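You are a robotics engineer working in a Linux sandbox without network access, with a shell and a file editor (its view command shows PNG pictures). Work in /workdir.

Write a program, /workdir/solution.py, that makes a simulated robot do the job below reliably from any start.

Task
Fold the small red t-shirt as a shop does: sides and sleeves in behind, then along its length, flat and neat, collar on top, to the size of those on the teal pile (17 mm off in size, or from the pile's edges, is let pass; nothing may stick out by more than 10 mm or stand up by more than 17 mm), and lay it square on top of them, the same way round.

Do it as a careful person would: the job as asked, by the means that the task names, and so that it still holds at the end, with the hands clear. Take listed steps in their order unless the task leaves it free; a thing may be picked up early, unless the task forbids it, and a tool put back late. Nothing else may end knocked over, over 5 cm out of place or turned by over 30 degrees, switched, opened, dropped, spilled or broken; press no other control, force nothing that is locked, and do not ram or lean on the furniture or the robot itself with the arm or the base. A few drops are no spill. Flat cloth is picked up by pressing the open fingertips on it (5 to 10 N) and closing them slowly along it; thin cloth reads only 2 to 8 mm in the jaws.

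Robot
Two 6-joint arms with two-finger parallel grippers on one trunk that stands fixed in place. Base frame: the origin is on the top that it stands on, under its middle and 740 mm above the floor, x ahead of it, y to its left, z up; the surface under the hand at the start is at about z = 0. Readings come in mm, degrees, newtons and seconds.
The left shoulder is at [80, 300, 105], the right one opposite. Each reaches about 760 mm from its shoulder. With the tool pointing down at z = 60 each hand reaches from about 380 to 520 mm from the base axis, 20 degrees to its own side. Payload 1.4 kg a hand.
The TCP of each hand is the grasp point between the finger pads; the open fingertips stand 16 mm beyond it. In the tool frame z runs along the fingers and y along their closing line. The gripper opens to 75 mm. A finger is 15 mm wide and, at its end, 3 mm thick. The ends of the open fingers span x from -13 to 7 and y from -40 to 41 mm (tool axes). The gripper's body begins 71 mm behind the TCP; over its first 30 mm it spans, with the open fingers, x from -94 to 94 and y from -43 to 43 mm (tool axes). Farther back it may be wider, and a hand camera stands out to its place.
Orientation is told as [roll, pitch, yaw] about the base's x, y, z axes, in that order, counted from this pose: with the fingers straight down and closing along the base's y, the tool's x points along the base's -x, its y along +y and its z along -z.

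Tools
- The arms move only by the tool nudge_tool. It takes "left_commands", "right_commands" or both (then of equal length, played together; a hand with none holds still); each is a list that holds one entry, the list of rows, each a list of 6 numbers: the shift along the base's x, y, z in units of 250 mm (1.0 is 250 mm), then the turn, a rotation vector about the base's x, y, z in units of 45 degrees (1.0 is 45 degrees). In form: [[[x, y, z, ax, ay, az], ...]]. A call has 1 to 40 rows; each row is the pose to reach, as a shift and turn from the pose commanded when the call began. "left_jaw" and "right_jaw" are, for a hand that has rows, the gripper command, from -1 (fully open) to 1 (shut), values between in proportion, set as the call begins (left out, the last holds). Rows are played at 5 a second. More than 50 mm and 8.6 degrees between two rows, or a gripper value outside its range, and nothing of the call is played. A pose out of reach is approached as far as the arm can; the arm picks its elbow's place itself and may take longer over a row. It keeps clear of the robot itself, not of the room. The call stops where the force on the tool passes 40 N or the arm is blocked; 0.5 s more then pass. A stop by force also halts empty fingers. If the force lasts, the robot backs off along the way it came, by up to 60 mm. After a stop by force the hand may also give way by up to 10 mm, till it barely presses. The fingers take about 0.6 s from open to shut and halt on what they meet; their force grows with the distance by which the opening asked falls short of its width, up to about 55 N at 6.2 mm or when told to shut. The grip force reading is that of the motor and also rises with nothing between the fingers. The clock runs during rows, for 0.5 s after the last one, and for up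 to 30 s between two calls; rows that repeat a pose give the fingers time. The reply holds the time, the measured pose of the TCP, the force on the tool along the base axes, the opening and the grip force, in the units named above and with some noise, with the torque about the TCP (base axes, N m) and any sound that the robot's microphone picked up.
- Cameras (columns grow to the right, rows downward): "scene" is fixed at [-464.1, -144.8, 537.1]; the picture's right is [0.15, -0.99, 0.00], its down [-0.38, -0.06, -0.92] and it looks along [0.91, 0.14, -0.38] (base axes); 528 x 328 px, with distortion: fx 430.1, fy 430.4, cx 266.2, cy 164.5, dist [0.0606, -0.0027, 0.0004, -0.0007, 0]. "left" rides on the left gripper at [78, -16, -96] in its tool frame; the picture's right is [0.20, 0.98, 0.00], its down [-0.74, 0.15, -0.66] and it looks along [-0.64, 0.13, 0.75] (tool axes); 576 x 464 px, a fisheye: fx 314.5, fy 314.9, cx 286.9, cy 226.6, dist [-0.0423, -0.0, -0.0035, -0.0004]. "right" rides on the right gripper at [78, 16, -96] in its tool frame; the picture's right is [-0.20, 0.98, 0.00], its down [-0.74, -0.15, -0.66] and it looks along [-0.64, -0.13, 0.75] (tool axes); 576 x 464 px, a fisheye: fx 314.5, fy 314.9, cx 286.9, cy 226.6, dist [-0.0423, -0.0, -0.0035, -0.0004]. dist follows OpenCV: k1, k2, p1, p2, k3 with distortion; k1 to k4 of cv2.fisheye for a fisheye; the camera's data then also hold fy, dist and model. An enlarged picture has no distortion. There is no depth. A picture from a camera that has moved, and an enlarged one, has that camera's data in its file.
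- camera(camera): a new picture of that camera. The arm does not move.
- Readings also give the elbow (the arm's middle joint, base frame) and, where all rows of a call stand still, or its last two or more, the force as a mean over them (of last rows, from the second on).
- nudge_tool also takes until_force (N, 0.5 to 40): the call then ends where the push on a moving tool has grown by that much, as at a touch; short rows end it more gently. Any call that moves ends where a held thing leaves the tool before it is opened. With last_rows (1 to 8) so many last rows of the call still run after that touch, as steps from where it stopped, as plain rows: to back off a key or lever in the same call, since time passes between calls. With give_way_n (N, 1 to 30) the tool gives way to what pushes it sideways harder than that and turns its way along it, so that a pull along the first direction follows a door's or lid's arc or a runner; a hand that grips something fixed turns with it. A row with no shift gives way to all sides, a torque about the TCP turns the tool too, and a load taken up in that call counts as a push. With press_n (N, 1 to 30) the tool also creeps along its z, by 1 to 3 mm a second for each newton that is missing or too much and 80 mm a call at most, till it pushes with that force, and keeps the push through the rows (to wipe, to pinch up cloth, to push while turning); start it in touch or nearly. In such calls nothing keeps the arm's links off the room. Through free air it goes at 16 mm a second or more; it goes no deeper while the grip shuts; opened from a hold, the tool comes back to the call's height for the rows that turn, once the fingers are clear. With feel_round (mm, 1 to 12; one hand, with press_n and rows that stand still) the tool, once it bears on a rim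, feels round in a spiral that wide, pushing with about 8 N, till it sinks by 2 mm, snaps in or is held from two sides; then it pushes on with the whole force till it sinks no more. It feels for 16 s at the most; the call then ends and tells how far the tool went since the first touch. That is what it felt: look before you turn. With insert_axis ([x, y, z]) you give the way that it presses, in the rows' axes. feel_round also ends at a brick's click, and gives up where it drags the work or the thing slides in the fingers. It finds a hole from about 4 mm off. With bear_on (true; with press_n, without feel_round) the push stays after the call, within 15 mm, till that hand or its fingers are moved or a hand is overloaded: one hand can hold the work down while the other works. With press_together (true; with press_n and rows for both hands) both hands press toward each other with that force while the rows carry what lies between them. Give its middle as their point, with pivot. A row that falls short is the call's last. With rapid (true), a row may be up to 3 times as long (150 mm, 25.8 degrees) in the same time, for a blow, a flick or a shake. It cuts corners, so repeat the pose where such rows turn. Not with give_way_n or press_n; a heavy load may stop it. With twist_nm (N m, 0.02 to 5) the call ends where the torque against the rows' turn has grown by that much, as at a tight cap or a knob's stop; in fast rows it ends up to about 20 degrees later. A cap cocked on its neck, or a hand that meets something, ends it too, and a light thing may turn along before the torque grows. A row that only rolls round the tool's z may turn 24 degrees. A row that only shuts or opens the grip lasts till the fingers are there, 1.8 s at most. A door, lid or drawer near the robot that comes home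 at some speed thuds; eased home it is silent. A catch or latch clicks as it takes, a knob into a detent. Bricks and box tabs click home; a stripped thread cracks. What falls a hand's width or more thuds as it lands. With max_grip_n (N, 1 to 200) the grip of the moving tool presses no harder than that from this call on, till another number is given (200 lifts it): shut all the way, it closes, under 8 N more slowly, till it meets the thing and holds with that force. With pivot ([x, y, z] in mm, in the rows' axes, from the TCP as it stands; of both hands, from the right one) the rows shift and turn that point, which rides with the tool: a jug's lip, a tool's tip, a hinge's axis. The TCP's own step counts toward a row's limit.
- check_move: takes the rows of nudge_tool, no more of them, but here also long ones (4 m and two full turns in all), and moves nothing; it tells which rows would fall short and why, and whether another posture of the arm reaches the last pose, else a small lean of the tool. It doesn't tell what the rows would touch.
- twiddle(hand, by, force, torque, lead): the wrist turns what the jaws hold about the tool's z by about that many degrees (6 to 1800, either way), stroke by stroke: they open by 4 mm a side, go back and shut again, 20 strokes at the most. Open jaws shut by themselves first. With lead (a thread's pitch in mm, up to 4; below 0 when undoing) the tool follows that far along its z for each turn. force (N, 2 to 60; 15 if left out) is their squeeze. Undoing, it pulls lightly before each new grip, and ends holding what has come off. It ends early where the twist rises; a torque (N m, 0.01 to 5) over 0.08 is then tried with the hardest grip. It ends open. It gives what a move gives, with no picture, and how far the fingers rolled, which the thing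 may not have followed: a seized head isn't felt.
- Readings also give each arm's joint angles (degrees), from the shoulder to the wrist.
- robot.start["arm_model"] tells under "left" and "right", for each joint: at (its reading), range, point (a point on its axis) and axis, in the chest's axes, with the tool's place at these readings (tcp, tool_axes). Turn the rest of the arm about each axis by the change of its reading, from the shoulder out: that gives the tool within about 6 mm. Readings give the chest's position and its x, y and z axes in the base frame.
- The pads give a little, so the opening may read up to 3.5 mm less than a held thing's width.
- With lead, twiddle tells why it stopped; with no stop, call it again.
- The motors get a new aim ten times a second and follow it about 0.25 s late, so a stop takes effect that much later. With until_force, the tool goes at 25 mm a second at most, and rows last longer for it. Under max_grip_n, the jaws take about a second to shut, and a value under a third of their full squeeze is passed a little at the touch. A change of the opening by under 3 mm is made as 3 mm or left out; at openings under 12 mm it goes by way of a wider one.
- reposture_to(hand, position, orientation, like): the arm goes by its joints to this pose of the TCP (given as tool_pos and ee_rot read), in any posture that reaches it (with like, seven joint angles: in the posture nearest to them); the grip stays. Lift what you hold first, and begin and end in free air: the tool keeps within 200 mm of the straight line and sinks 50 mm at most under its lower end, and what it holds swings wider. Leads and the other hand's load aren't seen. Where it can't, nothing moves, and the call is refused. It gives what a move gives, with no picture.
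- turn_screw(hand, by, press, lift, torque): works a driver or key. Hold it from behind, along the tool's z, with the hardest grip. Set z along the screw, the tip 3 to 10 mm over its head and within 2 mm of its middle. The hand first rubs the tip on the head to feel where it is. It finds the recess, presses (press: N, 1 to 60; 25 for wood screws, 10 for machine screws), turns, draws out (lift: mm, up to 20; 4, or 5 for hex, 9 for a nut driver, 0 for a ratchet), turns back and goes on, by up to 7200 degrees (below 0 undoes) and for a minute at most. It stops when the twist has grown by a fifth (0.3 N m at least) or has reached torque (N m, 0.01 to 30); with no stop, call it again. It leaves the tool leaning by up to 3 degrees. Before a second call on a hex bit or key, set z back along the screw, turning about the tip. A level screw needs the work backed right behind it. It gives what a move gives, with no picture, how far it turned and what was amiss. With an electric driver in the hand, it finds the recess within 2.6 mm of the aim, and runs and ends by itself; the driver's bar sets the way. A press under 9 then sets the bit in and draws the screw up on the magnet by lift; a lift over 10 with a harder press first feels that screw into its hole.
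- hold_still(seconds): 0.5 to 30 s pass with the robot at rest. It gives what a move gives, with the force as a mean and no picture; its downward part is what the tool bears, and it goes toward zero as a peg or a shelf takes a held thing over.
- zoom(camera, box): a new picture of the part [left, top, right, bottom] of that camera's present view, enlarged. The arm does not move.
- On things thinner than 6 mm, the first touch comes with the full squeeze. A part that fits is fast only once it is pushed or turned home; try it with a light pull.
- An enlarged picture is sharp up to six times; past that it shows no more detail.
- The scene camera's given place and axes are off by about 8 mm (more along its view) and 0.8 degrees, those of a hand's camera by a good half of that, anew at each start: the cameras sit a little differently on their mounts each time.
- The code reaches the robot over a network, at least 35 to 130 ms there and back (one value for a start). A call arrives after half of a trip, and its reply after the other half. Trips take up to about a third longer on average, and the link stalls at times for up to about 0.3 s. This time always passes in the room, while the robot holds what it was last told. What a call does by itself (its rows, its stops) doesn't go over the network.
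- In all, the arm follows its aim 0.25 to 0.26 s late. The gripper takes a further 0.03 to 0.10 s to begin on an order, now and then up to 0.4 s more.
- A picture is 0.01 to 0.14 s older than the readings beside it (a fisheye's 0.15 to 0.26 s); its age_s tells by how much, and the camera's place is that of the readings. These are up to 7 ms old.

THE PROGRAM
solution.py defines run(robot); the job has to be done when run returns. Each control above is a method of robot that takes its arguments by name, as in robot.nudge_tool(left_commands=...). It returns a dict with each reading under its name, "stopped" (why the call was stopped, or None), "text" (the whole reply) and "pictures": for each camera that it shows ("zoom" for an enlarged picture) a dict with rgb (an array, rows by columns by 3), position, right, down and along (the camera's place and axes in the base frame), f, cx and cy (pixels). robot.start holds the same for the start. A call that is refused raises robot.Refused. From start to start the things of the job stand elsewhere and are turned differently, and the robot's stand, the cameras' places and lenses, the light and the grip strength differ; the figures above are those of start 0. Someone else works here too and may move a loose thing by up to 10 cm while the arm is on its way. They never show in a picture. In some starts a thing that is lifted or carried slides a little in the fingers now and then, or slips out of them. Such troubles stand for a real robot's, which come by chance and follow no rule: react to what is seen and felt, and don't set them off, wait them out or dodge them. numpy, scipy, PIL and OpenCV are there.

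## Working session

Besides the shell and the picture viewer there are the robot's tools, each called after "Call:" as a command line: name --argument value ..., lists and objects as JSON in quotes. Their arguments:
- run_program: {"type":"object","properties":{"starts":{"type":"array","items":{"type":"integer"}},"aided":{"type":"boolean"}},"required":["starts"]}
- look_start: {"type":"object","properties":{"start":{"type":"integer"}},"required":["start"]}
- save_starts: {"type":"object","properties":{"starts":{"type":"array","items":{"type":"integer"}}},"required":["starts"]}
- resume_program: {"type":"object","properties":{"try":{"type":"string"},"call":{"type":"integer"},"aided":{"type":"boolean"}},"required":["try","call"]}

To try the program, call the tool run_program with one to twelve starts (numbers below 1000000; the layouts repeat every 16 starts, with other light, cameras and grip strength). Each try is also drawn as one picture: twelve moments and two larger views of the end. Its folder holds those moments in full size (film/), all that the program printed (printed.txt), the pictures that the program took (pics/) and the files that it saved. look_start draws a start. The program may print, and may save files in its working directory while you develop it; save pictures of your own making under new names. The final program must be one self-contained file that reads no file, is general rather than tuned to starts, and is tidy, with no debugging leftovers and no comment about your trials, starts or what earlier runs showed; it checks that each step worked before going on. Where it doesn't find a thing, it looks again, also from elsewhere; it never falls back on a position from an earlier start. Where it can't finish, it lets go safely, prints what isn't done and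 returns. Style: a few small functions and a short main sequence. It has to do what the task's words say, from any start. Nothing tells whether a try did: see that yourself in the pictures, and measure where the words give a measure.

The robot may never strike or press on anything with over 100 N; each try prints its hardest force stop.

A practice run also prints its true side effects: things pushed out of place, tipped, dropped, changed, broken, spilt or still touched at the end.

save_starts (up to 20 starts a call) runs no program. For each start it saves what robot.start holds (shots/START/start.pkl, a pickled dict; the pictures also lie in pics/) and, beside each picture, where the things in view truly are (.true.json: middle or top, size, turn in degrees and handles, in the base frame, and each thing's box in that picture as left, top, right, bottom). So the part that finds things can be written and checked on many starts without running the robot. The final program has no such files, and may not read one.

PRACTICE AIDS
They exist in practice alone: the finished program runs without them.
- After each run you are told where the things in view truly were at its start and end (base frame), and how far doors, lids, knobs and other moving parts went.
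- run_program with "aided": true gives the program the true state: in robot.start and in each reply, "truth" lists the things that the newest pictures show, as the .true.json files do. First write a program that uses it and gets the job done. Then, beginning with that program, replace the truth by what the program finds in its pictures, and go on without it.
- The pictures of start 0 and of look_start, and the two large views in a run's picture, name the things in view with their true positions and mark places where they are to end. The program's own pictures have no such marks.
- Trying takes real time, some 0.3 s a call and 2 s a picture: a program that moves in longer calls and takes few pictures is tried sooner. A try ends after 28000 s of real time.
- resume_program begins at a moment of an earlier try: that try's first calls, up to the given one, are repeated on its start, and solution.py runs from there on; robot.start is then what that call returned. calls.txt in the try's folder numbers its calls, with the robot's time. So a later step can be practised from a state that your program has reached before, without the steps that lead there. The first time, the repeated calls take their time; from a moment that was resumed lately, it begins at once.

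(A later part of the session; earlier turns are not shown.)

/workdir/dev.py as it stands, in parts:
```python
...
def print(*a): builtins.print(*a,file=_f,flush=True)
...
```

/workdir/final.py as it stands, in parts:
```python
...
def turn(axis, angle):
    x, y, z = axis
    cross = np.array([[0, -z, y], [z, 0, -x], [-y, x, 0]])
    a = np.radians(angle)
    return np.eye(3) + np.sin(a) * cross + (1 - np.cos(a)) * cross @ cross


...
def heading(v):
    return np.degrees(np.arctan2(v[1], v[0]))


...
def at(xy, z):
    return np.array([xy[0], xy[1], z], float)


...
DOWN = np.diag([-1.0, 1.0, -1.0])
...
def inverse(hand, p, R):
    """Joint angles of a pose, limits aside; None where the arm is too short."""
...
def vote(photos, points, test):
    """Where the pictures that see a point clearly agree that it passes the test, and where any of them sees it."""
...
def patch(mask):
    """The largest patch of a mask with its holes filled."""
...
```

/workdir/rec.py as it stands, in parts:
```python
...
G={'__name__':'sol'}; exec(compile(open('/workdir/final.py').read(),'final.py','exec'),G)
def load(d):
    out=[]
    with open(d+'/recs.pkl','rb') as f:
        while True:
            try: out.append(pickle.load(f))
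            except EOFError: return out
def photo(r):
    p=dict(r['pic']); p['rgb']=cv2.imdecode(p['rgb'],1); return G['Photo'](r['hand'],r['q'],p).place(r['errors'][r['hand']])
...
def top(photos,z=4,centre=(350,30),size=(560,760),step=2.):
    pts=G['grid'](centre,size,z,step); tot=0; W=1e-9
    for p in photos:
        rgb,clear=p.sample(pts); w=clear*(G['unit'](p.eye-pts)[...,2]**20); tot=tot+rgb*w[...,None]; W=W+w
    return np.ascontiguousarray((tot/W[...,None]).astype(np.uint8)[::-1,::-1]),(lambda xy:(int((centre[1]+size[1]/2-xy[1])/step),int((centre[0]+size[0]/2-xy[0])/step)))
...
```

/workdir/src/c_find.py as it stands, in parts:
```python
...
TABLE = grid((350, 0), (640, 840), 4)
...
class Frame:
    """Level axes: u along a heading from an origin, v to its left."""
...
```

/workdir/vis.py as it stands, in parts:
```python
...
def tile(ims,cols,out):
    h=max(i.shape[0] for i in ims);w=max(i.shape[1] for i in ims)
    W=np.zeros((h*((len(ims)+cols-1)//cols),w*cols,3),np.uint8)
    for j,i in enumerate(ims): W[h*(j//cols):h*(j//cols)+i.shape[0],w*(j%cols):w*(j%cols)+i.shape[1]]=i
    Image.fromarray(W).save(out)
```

```bash
cd /workdir; cat fake.py dry1.py rec.py story.py; ls runs | tail -15; cat shots/0/pics/000_scene.true.json 2>/dev/null | head -c 2500
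```

```text
"""kinematic dry run with recorded pictures: checks reach, row limits and sim time"""
import sys,os,pickle,numpy as np
os.makedirs('/tmp/dry_start0',exist_ok=True); src=open('/workdir/solution.py').read(); os.chdir('/tmp/dry_start0')
if os.path.exists('recs.pkl'): os.remove('recs.pkl')
G={'__name__':'sol'}; exec(compile(src,'solution.py','exec'),G); G['SCENE']=False
sys.path.insert(0,'/workdir'); import base0
L=pickle.load(open('/workdir/runs/012_start0/log.pkl','rb'))
class Robot:
    Refused=RuntimeError
    def __init__(s):
        s.start=pickle.load(open('/workdir/shots/0/start.pkl','rb')); s.q={h:np.delete(s.start[h+'_joint angles'],2) for h in G['HANDS']}; s.w={h:75 for h in s.q}; s.t=0
    def nudge_tool(s,**k):
        P={}
        for h in s.q:
            if h+'_jaw' in k: s.w[h]=max(4,(1-k[h+'_jaw'])*37.5)
            if h+'_commands' in k:
                rows=np.array(k[h+'_commands'][0]); p0,R0=base0.fk(h,s.q[h]); pp,RR=p0,R0; P[h]=[]
                for r in rows:
                    p=p0+r[:3]*250; R=G['Rotation'].from_rotvec(r[3:]*45,degrees=True).as_matrix()@R0
                    if np.linalg.norm(p-pp)>(150 if k.get('rapid') else 50) or np.degrees(G['Rotation'].from_matrix(R@RR.T).magnitude())>(25.8 if k.get('rapid') else 8.6): G['note']('  !!row too long')
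                    if base0.margin(h,p,R)<0: G['note']('  !!limit',h,p.round())
                    pp,RR=p,R; P[h].append(p)
                    if p[2]<10: G['note']('  !!low',h,p.round())
                s.q[h]=base0.ik(h,pp,RR)
        n=len(next(iter(P.values())))
        d=min(np.linalg.norm((P['left'][i] if 'left' in P else base0.fk('left',s.q['left'])[0])-(P['right'][i] if 'right' in P else base0.fk('right',s.q['right'])[0])) for i in range(n))
        if d<190: G['note']('  !!hands',round(d))
        s.t+=n*.2+.6; r=dict(time=s.t,stopped=None,text='time')
        for h in s.q:
            p,R=base0.fk(h,s.q[h]); r.update({h+'_tool_pos':list(p),h+'_ee_rot':list(base0.rpy(R)),h+'_force':[0,0,0],h+'_width':s.w[h],h+'_grip_force':50*(s.w[h]<5),h+'_joint angles':list(np.insert(s.q[h],2,0))})
        return r
    def camera(s,camera):
        e=min((e for e in L[:22] if e['cam']==camera),key=lambda e:np.abs(np.delete(e[camera+'_joint angles'],2)-s.q[camera]).sum())
        p=dict(e['pic']); p0,R0=base0.fk(camera,np.delete(e[camera+'_joint angles'],2)); p1,R1=base0.fk(camera,s.q[camera]); D=R1@R0.T
        p['position']=p1+D@(p['position']-p0)
        for k in ('right','down','along'): p[k]=D@p[k]
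        return dict(pictures={camera:p})
def cal(rig):
    ph=[p for q in G['SURVEY'] for p in rig.look({h:q for h in G['HANDS']})]; rig.errors=pickle.load(open(f'/workdir/v/E{sys.argv[1]}.pkl','rb')); return ph
G['calibrate']=cal
exec(open('/workdir/fake.py').read())
import cv2
def poly(P):
    pts=G['grid']((350,30),(560,760),0); m=np.zeros(pts.shape[:2],np.uint8); P=(np.array(P)-pts[0,0,:2])/2; cv2.fillPoly(m,[P[:,::-1].astype(np.int32)],1); return pts[m>0][:,:2]
S=iter([poly([(270,-280),(340,120),(400,50)]),poly([(210,250),(210,-240),(520,90)]),poly([(160,230),(160,-210),(280,-130),(530,-130),(530,150),(280,150)]),poly([(120,140),(120,-130),(400,-130),(500,-190),(500,200),(400,140)])])
G['shirt_points']=lambda *a:next(S)
G['flap_of']=lambda c:(np.array([415.,-385]),-110)
G['find_basket']=lambda *a:(1,np.array([393.,-193]),118)
G['START']=int(sys.argv[1])
G['run'](Robot()); print(open('log.txt').read())
import pickle,cv2,numpy as np,sys,os,glob
sys.path.insert(0,'/workdir')
import vis
G={'__name__':'sol'}; exec(compile(open('/workdir/final.py').read(),'final.py','exec'),G)
def load(d):
    out=[]
    with open(d+'/recs.pkl','rb') as f:
        while True:
            try: out.append(pickle.load(f))
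            except EOFError: return out
def photo(r):
    p=dict(r['pic']); p['rgb']=cv2.imdecode(p['rgb'],1); return G['Photo'](r['hand'],r['q'],p).place(r['errors'][r['hand']])
def scene(r): return cv2.imdecode(r['scene'],1)
def top(photos,z=4,centre=(350,30),size=(560,760),step=2.):
    pts=G['grid'](centre,size,z,step); tot=0; W=1e-9
    for p in photos:
        rgb,clear=p.sample(pts); w=clear*(G['unit'](p.eye-pts)[...,2]**20); tot=tot+rgb*w[...,None]; W=W+w
    return np.ascontiguousarray((tot/W[...,None]).astype(np.uint8)[::-1,::-1]),(lambda xy:(int((centre[1]+size[1]/2-xy[1])/step),int((centre[0]+size[0]/2-xy[0])/step)))
def marks(im,px,t):
    if isinstance(t,list): t=next((x for x in t if 'red' in x['name']),None)
    if not t: return im
    for c,n in zip(t['own_corners']+[t['neck']],'HhSsN'):
        cv2.circle(im,px(c),2,(255,255,0),-1); cv2.putText(im,n,px(c),0,.45,(255,255,255))
    return im
"""story.py RUN start [start...]: one row of pictures per start"""
from rec import *
def story(d,scenes=True,sz=250):
    R=load(d); ims=[]; i=0
    while i<len(R):
        r=R[i]; i+=1
        if 'scene' in r and scenes:
            im=scene(r); im=cv2.resize(im[:,100:428],(sz,sz)); cv2.putText(im,str(r['n']),(2,12),0,.45,(255,255,0)); ims.append(im)
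        elif 'pic' in r and 'calib' not in r['where'] and 'basket' not in r['where']:
            g=[r]
            while i<len(R) and 'pic' in R[i] and R[i]['n']==g[-1]['n']+1: g.append(R[i]); i+=1
            c,size=((385,-312),(320,320)) if r['where'].endswith('spread/look_at') else ((360,0),(640,640))
            im,px=top([photo(x) for x in g],z=5,centre=c,size=size,step=size[0]/sz); marks(im,px,r['truth'] or g[-1]['truth'])
            if i<len(R) and 'grips' in R[i]:
                for h,(spot,yaw) in R[i]['grips'].items():
                    cv2.line(im,px(spot-23*G['along'](yaw+90)),px(spot+23*G['along'](yaw+90)),(0,255,0) if h=='left' else (0,200,255),2)
            cv2.putText(im,f"{d.split('start')[1]}:{r['n']}",(2,12),0,.45,(255,255,0)); ims.append(im)
    return ims
if __name__=='__main__':
    if len(sys.argv)==3: vis.tile(story(f'runs/{sys.argv[1]}_start{sys.argv[2]}'),7,'v/a.png')
    else:
        S=[story(f'runs/{sys.argv[1]}_start{s}',False,270) for s in sys.argv[2:]]; n=max(map(len,S))
        vis.tile([x for s in S for x in s+[np.zeros((9,9,3),np.uint8)]*(n-len(s))],n,'v/a.png')
013_start7
013_start8
013_start9
014_start0
014_start1
014_start12
014_start13
014_start14
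014_start2
014_start3
014_start4
014_start5
014_start6
014_start7
014_start8
{"time_s": 0.0, "things": [{"name": "small red t-shirt", "centre": [280.0, -151.0, 43.0], "corners": [[189.0, -126.0, 51.0], [305.0, -254.0, 27.0], [376.0, -178.0, 11.0], [294.0, -60.0, 26.0]], "top_z": 129.0, "own_corners": [[295.0, -118.0, 8.0], [293.0, -178.0, 7.0], [319.0, -238.0, 7.0], [232.0, -107.0, 7.0]], "lies_open": 0.17, "neck": [279.0, -184.0, 59.0], "box": [287, 220, 384, 285]}, {"name": "shallow washing basket", "centre": [285.0, -160.0, 28.0], "size": [235.0, 215.0, 55.0], "yaw": 98.0, "tilt": 0, "foot_top_z": [0.0, 55.0], "box": [277, 223, 408, 309]}, {"name": "folded teal t-shirt", "centre": [255.0, 566.0, 31.0], "size": [189.0, 229.0, 21.0], "yaw": 121.0, "tilt": 0, "foot_top_z": [21.0, 42.0], "box": [-3, 211, 45, 267]}, {"name": "folded teal t-shirt", "centre": [253.0, 577.0, 10.0], "size": [189.0, 229.0, 21.0], "yaw": 118.0, "tilt": 0, "foot_top_z": [-2.0, 22.0], "box": [-3, 261, 30, 274]}]}
```

View /workdir/start0/pics/000_scene.png

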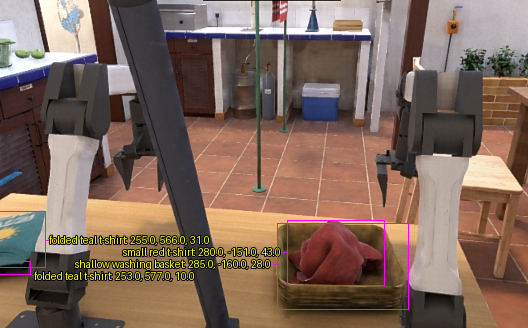

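```bash
cd /workdir; python3 story.py 014 0 3 4 5 && cp v/a.png v/b.png; python3 story.py 014 4; cat runs/014_start4/log.txt | cut -c1-200 | tail -70
```

```text
   truth 388,-255,8 382,-314,7 403,-375,7 325,-239,7 neck 366,-323,55 open 0.17 top 127.0
#41 t=66 real 16/231 spread/pinch/pinch n=31 | r 399,-374,67 0,-2,75 F4,0,1 w45.9 g0 
#42 t=67 real 24/255 spread/pinch/pinch/carry n=2 | r 398,-373,35 0,-1,76 F0,0,1 w45.9 g0 
#43 t=69 real 42/297 spread/pinch/pinch/stay n=6 | r 398,-373,22 0,-1,76 F0,1,5 w45.9 g0 
#44 t=71 real 57/354 spread/pinch/pinch/stay n=1 | r 403,-376,21 -2,0,76 F2,-1,8 w5.9 g50 
#45 t=78 real 163/517 spread/trail/carry n=31 | r 368,193,486 147,-76,-86 F-3,-5,-7 w5.2 g47 
   truth 428,246,124 319,231,262 375,202,491 349,257,220 neck 353,207,471 open 0.1 top 547.0
#47 t=81 real 38/558 spread/trail n=7 | r 362,193,522 150,-75,-89 F-2,-2,-2 w5.2 g47 
   TEXT ['right hand out of reach, approached as far as the arm can: row 4 (row 4: the arm is stretched; short by 3.0 mm and 0.0 degrees)']
   truth 423,186,155 308,211,296 369,204,525 338,228,249 neck 347,206,503 open 0.08 top 580.0
#49 t=83 real 22/583 spread/trail/carry n=6 | r 331,3,426 12,-65,36 F-1,-1,-5 w5.2 g46 
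   truth 370,-3,40 264,15,190 336,13,422 292,31,142 neck 317,24,397 open 0.08 top 478.0
#51 t=85 real 26/612 spread/trail/carry n=6 | r 298,-142,339 5,-40,27 F-1,-1,-5 w5.2 g47 
   truth 361,-48,2 250,-84,87 302,-137,329 292,-76,36 neck 299,-108,290 open 0.09 top 376.0
#53 t=86 real 37/652 spread/trail/carry n=5 | r 271,-281,243 2,-22,3 F2,2,3 w4.8 g46 
   truth 362,-48,2 236,-179,3 274,-280,230 300,-88,11 neck 299,-240,190 open 0.19 top 268.0
#55 t=89 real 118/775 spread/trail/look_at n=10 | l 351,271,363 -39,24,90 F-1,0,-1 w75.1 g0 
   truth 362,-48,2 236,-179,3 274,-280,230 300,-88,11 neck 299,-240,190 open 0.19 top 268.0
   truth 362,-48,2 236,-179,3 274,-280,230 300,-88,11 neck 299,-240,190 open 0.19 top 268.0
#58 t=96 real 233/1020 spread/trail/pinch_tips/pinch/pinch n=29 | l 362,-53,67 5,-2,-115 F-5,5,-2 w45.9 g0 
#59 t=97 real 32/1053 spread/trail/pinch_tips/pinch/pinch/carry n=2 | l 363,-57,33 2,-1,-115 F-4,4,-1 w45.9 g0 
#60 t=99 real 53/1105 spread/trail/pinch_tips/pinch/pinch/stay n=6 | l 362,-57,18 2,-1,-115 F2,-4,5 w45.9 g0 
#61 t=101 real 42/1147 spread/trail/pinch_tips/pinch/pinch/stay n=1 | l 369,-60,19 4,-1,-115 F1,-1,6 w4.4 g51 
#62 t=107 real 86/1233 spread/lay_out/carry n=26 | l 492,194,384 54,-13,-96 F4,-3,6 w4.1 g51 | r 499,-170,402 -58,-17,97 F-3,0,-5 w4.4 g44 
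   truth 503,196,376 482,37,201 509,-169,398 456,149,363 neck 432,-28,406 open 0.25 top 456.0
#64 t=108 real 26/1264 spread/lay_out/carry n=5 | l 492,194,379 53,-13,-96 F3,-1,4 w4.1 g51 | r 500,-168,399 -58,-17,98 F2,0,1 w4.4 g45 stopped in row 1 (right hand): the force on the tool changed by 
   TEXT ["stopped in row 1 (right hand): the force on the tool changed by as much as was asked; the commanded pose now lies on the row's line, as far along as the tool got"]
   truth 503,198,370 482,36,196 509,-169,396 456,151,357 neck 438,-26,398 open 0.25 top 450.0
#66 t=112 real 57/1325 spread/lay_out/carry n=12 | l 641,188,209 46,-9,-93 F6,-2,2 w3.7 g51 | r 640,-168,209 -44,-11,92 F-6,-1,-2 w4.4 g44 
   truth 653,190,202 631,46,11 651,-170,203 603,143,189 neck 588,-27,203 open 0.22 top 281.0
#68 t=116 real 53/1381 spread/lay_out/carry n=16 | l 226,188,26 2,-1,-89 F3,-1,2 w3.7 g51 | r 227,-171,22 1,-1,87 F2,1,1 w4.1 g42 
#69 t=117 real 13/1394 spread/lay_out/let_go/stay n=1 | l 223,189,26 1,-1,-89 F0,-1,1 w50.0 g0 | r 224,-173,21 2,-1,87 F0,0,0 w49.6 g0 
#70 t=118 real 10/1404 spread/lay_out/let_go/carry n=3 | l 242,190,110 1,-1,-89 F-2,0,-2 w50.0 g0 | r 227,-172,108 1,0,87 F-2,-1,-2 w49.6 g0 
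#71 t=124 real 8/1412 spread/overview/look_at n=27 | l 353,273,365 -40,24,90 F0,1,-1 w75.1 g0 | r 358,-270,366 39,23,-90 F1,1,0 w74.7 g0 
   truth 219,203,5 430,48,3 246,-176,6 221,134,1 neck 187,-41,3 open 0.42 top 74.0
   truth 219,203,5 430,48,3 246,-176,6 221,134,1 neck 187,-41,3 open 0.42 top 74.0
#74 t=130 real 6/1424 spread/pinch_tips/pinch/pinch n=24 | l 405,54,70 -2,-2,0 F2,-2,2 w45.9 g0 | r 226,-175,69 1,-1,65 F1,0,2 w45.5 g0 
#75 t=131 real 4/1427 spread/pinch_tips/pinch/pinch/carry n=2 | l 409,53,29 -1,-2,-1 F1,-1,1 w45.9 g0 | r 226,-176,32 1,0,64 F0,2,2 w45.5 g0 
#76 t=133 real 15/1443 spread/pinch_tips/pinch/pinch/stay n=6 | l 409,52,16 -1,-2,-1 F2,-1,5 w45.9 g0 | r 225,-177,22 1,0,64 F-1,1,2 w45.5 g0 
#77 t=139 real 69/1512 spread/pinch_tips/pinch/pinch/stay n=1 | l 409,50,15 -2,-2,-1 F1,-1,8 w3.0 g50 | r 229,-177,18 0,0,64 F0,0,8 w5.5 g11 
#78 t=144 real 53/1565 spread/lay_out/carry n=23 | l 499,179,387 -54,11,80 F4,-1,6 w2.6 g51 | r 496,-155,395 -57,-16,100 F-1,1,-3 w5.2 g9 
   truth 528,196,116 509,182,379 513,-143,389 486,-104,42 neck 473,-139,296 open 0.16 top 428.0
#80 t=146 real 11/1578 spread/lay_out/carry n=5 | l 497,176,383 -52,12,80 F2,-1,1 w2.6 g50 | r 496,-153,393 -57,-16,100 F-3,-2,-5 w5.2 g8 stopped in row 1 (left hand): the force on the tool changed by
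   TEXT ["stopped in row 1 (left hand): the force on the tool changed by as much as was asked; the commanded pose now lies on the row's line, as far along as the tool got"]
   truth 524,193,113 507,180,375 513,-143,388 473,-104,40 neck 477,-138,295 open 0.16 top 426.0
#82 t=149 real 21/1602 spread/lay_out/carry n=10 | l 643,173,205 -43,7,85 F6,-1,2 w2.6 g51 | r 639,-151,201 -45,-11,94 F-8,-2,-4 w5.2 g8 
   truth 673,201,-61 653,177,199 657,-143,192 613,-93,-155 neck 613,-132,100 open 0.19 top 228.0
#84 t=153 real 39/1644 spread/lay_out/carry n=19 | l 173,169,25 -2,1,59 F2,0,4 w2.6 g51 | r 175,-150,27 1,-2,89 F2,4,1 w5.2 g7 
#85 t=154 real 7/1651 spread/lay_out/let_go/stay n=1 | l 170,171,25 -2,0,58 F1,0,2 w50.0 g0 | r 172,-155,26 1,-1,89 F0,0,0 w50.0 g0 
#86 t=156 real 8/1659 spread/lay_out/let_go/carry n=4 | l 228,173,113 -1,0,70 F-2,2,-4 w50.0 g0 | r 218,-156,115 1,0,89 F-1,1,-1 w50.0 g0 
#87 t=162 real 7/1666 spread/overview/look_at n=27 | l 355,276,366 -40,24,90 F-1,-1,-1 w75.1 g0 | r 354,-269,367 40,24,-89 F0,1,-1 w74.7 g0 
   truth 421,221,2 195,177,9 200,-146,8 524,-105,9 neck 261,-128,2 open 0.71 top 38.0
   truth 421,221,2 195,177,9 200,-146,8 524,-105,9 neck 261,-128,2 open 0.71 top 38.0
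#90 t=169 real 6/1679 spread/pinch_tips/pinch/pinch n=26 | l 177,172,66 -1,7,-53 F1,0,1 w45.9 g0 | r 174,-147,68 1,0,72 F2,1,2 w45.9 g0 
#91 t=170 real 5/1684 spread/pinch_tips/pinch/pinch/carry n=2 | l 177,171,30 -1,7,-53 F0,0,0 w45.9 g0 | r 173,-146,30 1,-1,72 F0,-3,1 w45.9 g0 
#92 t=172 real 13/1697 spread/pinch_tips/pinch/pinch/stay n=6 | l 176,171,20 -1,7,-53 F1,-1,6 w45.9 g0 | r 173,-146,20 1,-1,72 F0,0,7 w45.9 g0 
#93 t=174 real 21/1718 spread/pinch_tips/pinch/pinch/stay n=1 | l 172,170,20 -2,7,-53 F0,-2,8 w3.7 g51 | r 173,-147,19 1,-1,72 F0,0,8 w4.4 g51 
#94 t=179 real 32/1751 spread/lay_out/carry n=19 | l 500,180,398 58,-14,-98 F3,-3,5 w3.3 g51 | r 497,-155,394 -57,-17,99 F-3,-2,-5 w4.4 g51 
   truth 479,198,158 499,172,402 516,-144,391 540,-76,3 neck 473,-177,233 open 0.17 top 430.0
#96 t=180 real 7/1760 spread/lay_out/carry n=5 | l 500,179,395 58,-14,-99 F0,1,1 w3.3 g51 | r 496,-155,395 -57,-17,99 F0,-1,1 w4.4 g50 stopped in row 1 (left hand): the force on the tool changed by as
   TEXT ["stopped in row 1 (left hand): the force on the tool changed by as much as was asked; the commanded pose now lies on the row's line, as far along as the tool got"]
   truth 473,199,157 499,171,399 514,-145,392 530,-79,2 neck 467,-178,234 open 0.16 top 428.0
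#98 t=183 real 18/1781 spread/lay_out/carry n=11 | l 640,176,203 44,-9,-94 F-6,2,-4 w3.3 g51 | r 638,-155,207 -46,-11,93 F7,3,3 w4.1 g51 
   truth 597,187,-43 642,167,210 658,-147,200 667,-86,-197 neck 612,-177,40 open 0.15 top 233.0
#100 t=188 real 53/1836 spread/lay_out/carry n=19 | l 174,174,28 1,-1,-90 F2,-2,1 w3.3 g51 | r 180,-151,23 0,-1,88 F2,1,3 w4.1 g52 
#101 t=189 real 9/1845 spread/lay_out/let_go/stay n=1 | l 171,175,27 1,-1,-90 F0,1,0 w50.3 g0 | r 177,-153,22 1,-1,88 F0,0,0 w50.0 g0 
#102 t=190 real 9/1854 spread/lay_out/let_go/carry n=4 | l 233,176,116 1,-1,-90 F-2,1,-2 w50.3 g0 | r 213,-156,111 1,-1,88 F-3,-3,-3 w50.0 g0 
#103 t=196 real 7/1861 spread/overview/look_at n=27 | l 354,276,363 -40,24,89 F-2,-2,-6 w75.1 g0 | r 355,-271,364 40,24,-90 F0,2,-1 w75.1 g0 
   truth 422,246,3 163,179,12 199,-147,17 585,-65,8 neck 352,-182,2 open 0.88 top 31.0
   truth 422,246,3 163,179,12 199,-147,17 585,-65,8 neck 352,-182,2 open 0.88 top 31.0
```

View /workdir/v/b.png

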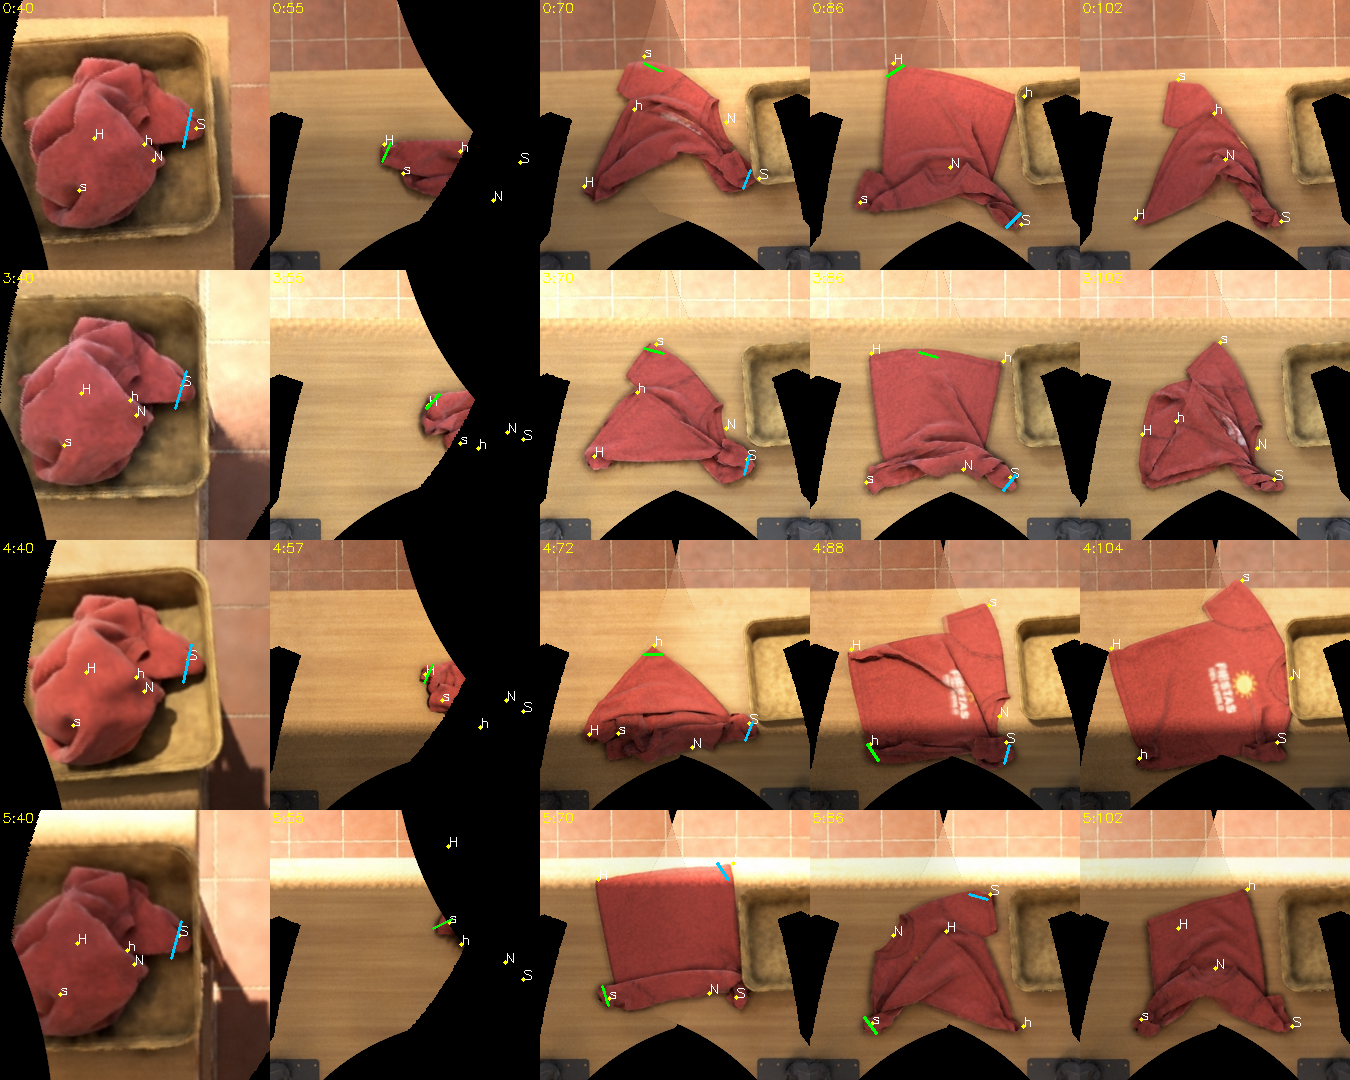

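View /workdir/v/a.png

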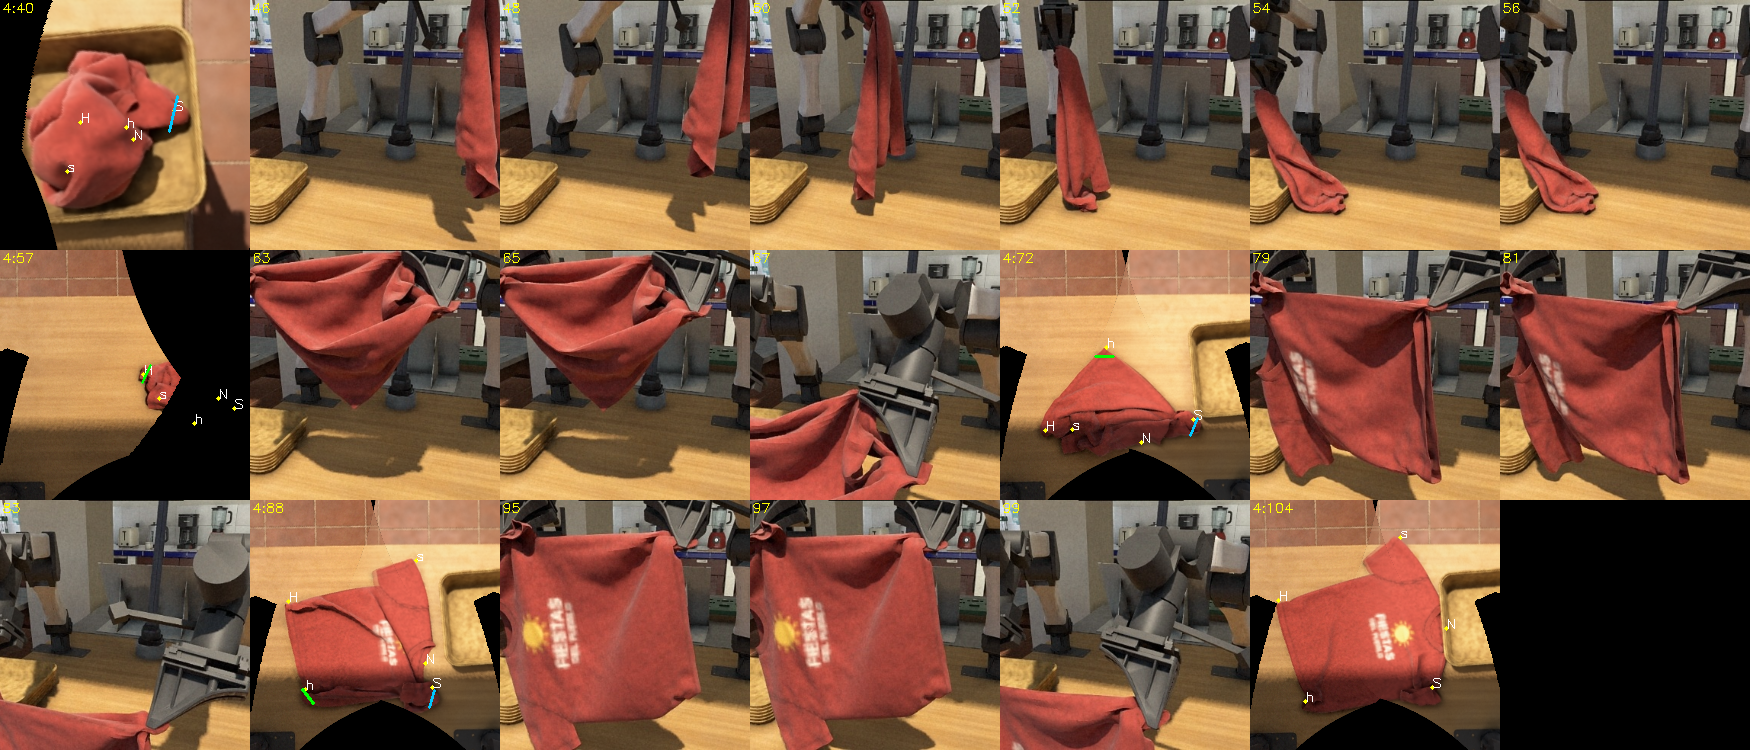

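```bash
cd /workdir; cat > t7.py <<'E'
from rec import *
import json
globals().update({k:v for k,v in G.items() if not k.startswith('__') and k not in('load','photo','top')})
def pose(yaw,t): return Rotation.from_rotvec(np.cross(Z,at(t,0)),degrees=True).as_matrix()@turn(Z,yaw)@DOWN
for t in [(0,0),(0,20),(0,-20),(-20,0),(-30,0),(-40,0),(-50,0),(-40,15),(-40,-15),(-30,20),(-30,-20)]:
    print(t,[np.round(inverse('left',np.array([320,15,16.]),pose(y,t))).astype(int).tolist() for y in (90,)])
P=[]
for s in range(16):
    T=json.load(open(f'shots/{s}/pics/000_scene.true.json'))['things']
    t=[x for x in T if 'teal' in x['name']]
    if not t:
        for c in ('left','right'):
            t=t or [x for x in json.load(open(f'shots/{s}/pics/000_{c}.true.json'))['things'] if 'teal' in x['name']]
    if not t: print(s,'none'); continue
    t=max(t,key=lambda x:x['centre'][2]); a=(t['yaw']+90+90)%180-90; c=np.array(t['centre'][:2]); P.append((*c,a))
    f=Frame(c,a); print(s,c,a,[(round(np.linalg.norm(f(u,0)-[60,300])),round(heading(f(u,0)-[60,300]))) for u in (-150,-114,0,105)])
np.save('v/piles.npy',P)
E
python3 t7.py
```

```text
(0, 0) [[43, 22, 103, 55, 90, 133]]
(0, 20) [[36, 15, 120, 33, 74, 127]]
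(0, -20) [[49, 35, 83, 77, 103, 141]]
(-20, 0) [[50, 12, 120, 35, 105, 138]]
(-30, 0) [[54, 9, 127, 25, 114, 140]]
(-40, 0) [[58, 8, 134, 14, 123, 140]]
(-50, 0) [[61, 9, 140, 1, 132, 139]]
(-40, 15) [[52, 4, 146, -8, 111, 135]]
(-40, -15) [[62, 17, 119, 37, 132, 149]]
(-30, 20) [[46, 3, 143, -2, 97, 134]]
(-30, -20) [[60, 23, 107, 53, 126, 150]]
0 [255. 566.] 31.0 [(200, 71), (229, 65), (330, 54), (429, 48)]
1 [290. 379.] -29.0 [(181, 57), (187, 46), (243, 19), (323, 5)]
2 [254. 532.] 17.0 [(195, 75), (216, 67), (302, 50), (395, 42)]
3 [376. 454.] -12.0 [(251, 48), (271, 41), (352, 26), (439, 18)]
4 [213. 532.] -24.0 [(293, 87), (283, 80), (278, 57), (313, 37)]
5 [317. 529.] -3.0 [(260, 66), (275, 59), (344, 42), (425, 32)]
6 [366. 617.] 15.0 [(321, 60), (348, 56), (441, 46), (533, 40)]
7 [229. 484.] -17.0 [(229, 84), (225, 75), (250, 47), (310, 30)]
8 [214. 612.] 18.0 [(266, 88), (281, 81), (348, 64), (428, 54)]
9 [293. 492.] -26.0 [(276, 69), (275, 62), (302, 39), (358, 24)]
10 [366. 503.] -5.0 [(267, 54), (287, 48), (367, 34), (454, 25)]
11 [282. 559.] 6.0 [(254, 73), (270, 66), (341, 49), (424, 40)]
12 [245. 495.] -27.0 [(268, 79), (260, 71), (269, 47), (315, 28)]
13 [342. 481.] -6.0 [(237, 56), (256, 49), (335, 33), (422, 24)]
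14 [344. 495.] -25.0 [(298, 60), (303, 53), (345, 34), (408, 22)]
15 [363. 583.] -12.0 [(351, 64), (362, 58), (415, 43), (483, 33)]
```

```bash
cd /workdir; cat t6.py; cat > t8.py <<'E'
from rec import *
globals().update({k:v for k,v in G.items() if not k.startswith('__') and k not in('load','photo','top')})
def find_hem(mask):
    edge = max(cv2.findContours(mask.astype(np.uint8), cv2.RETR_EXTERNAL, cv2.CHAIN_APPROX_NONE)[0], key=len)
    edge = cv2.approxPolyDP(edge, 2, True)[:, 0]
    edge = TABLE[edge[:, 1], edge[:, 0], :2] @ [1, 1j]
    edge = np.r_[edge, edge[0]]
    run = np.r_[0, np.cumsum(np.abs(np.diff(edge)))]
    best=(99,None)
    for width in (290, 305, 320):
        way = np.linspace(0, 280 + width, 60)
        model = np.interp(way, [0, 140, 140 + width, 280 + width], np.array([140, 0, 0, 140]) + np.array([-1,-1,1,1]) * 0.5j * width)
        parts = np.interp(np.arange(0, run[-1], 4)[:, None] + way, run, edge, period=run[-1])
        middles = parts.mean(1, keepdims=True)
        ways = np.exp(1j * np.angle((parts - middles) @ (model - model.mean()).conj()))[:, None]
        miss = np.sqrt((np.abs(parts - middles - ways * (model - model.mean())) ** 2).mean(1))
        k = miss.argmin()
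        origin = middles[k, 0] - ways[k, 0] * model.mean()
        if miss[k]<best[0]: best=(miss[k], Frame((origin.real, origin.imag), np.degrees(np.angle(ways[k, 0]))))
    return best
ims=[]
for d in sorted(glob.glob('runs/014_start*')):
    R=load(d)
    for i,r in enumerate(R):
        if 'pic' in r and 'overview' in r['where'] and r['hand']=='left':
            ph=[photo(r),photo(R[i+1])]; red=vote(ph,TABLE,is_red)[0]; m=patch(red)
            pr=(cv2.erode(m.astype(np.uint8),np.ones((7,7)))>0)&~red
            miss,f=find_hem(m)
            im,px=top(ph,z=4,centre=(360,0),size=(640,640),step=640/200)
            cv2.polylines(im,[np.array([px(f(u,v)) for u,v in((140,156),(0,156),(0,-156),(140,-156))])],0,(0,255,0) if miss<12 else (0,0,255),1)
            cv2.putText(im,f"{d.split('start')[1]}:{r['n']} {miss:.1f} p{pr.sum()*4} A{m.sum()*4//1000}",(2,12),0,.45,(0,0,0)); ims.append(im)
vis.tile(ims,8,'v/a.png')
E
python3 t8.py
```

```text
from rec import *
import time
ims=[]; T=G['TABLE']
for s in (0,3,4,5,6,13):
    R=[r for r in load(f'runs/014_start{s}') if 'pic' in r and 'overview' in r['where']]
    for a,b in zip(R[::2],R[1::2]):
        ph=[photo(a),photo(b)]; red,seen=G['vote'](ph,T,G['is_red']); m=G['patch'](red); t=time.time()
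        sc,f=G['fit_outline'](m,lambda u,v:u<130,18); sc2,f2=G['fit_outline'](m)
        im,px=top(ph,z=4,centre=(350,0),size=(640,840),step=2.4)
        im[cv2.resize(cv2.Canny(m.astype(np.uint8)*255,1,2)[::-1,::-1],im.shape[1::-1],interpolation=cv2.INTER_AREA)>60]=(0,0,255)
        for ff,c in ((f,(0,255,0)),(f2,(255,255,0))): cv2.polylines(im,[np.array([px(ff(*p)) for p in G['OUTLINE']])],True,c)
        cv2.putText(im,f"{s} hem {sc:.2f} all {sc2:.2f} pr {(m&~red).sum()*4} {time.time()-t:.1f}s",(2,12),0,.45,(255,255,255)); ims.append(im)
vis.tile(ims,5,'v/a.png')
```

View /workdir/v/a.png

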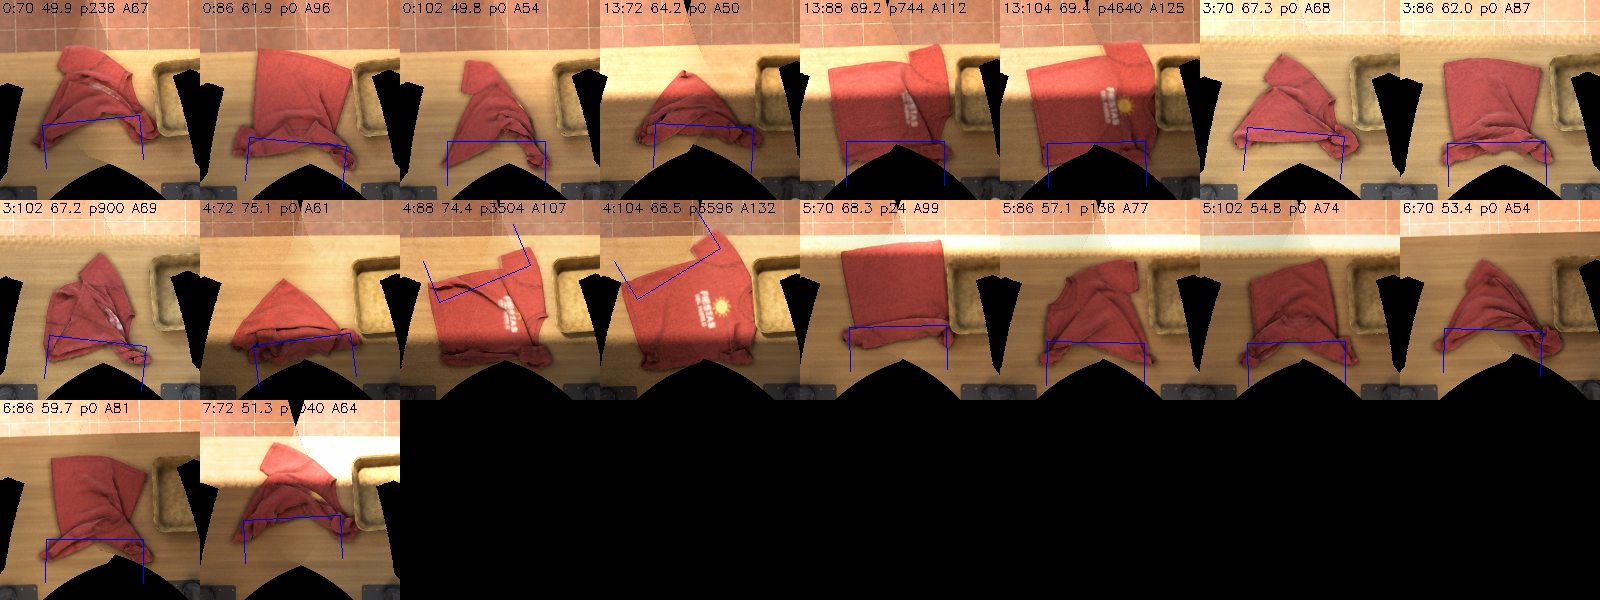

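```bash
cd /workdir; sed -i 's/np.array(\[-1,-1,1,1\])/np.array([1,1,-1,-1])/' t8.py; python3 t8.py
```

```text
(no output)
```

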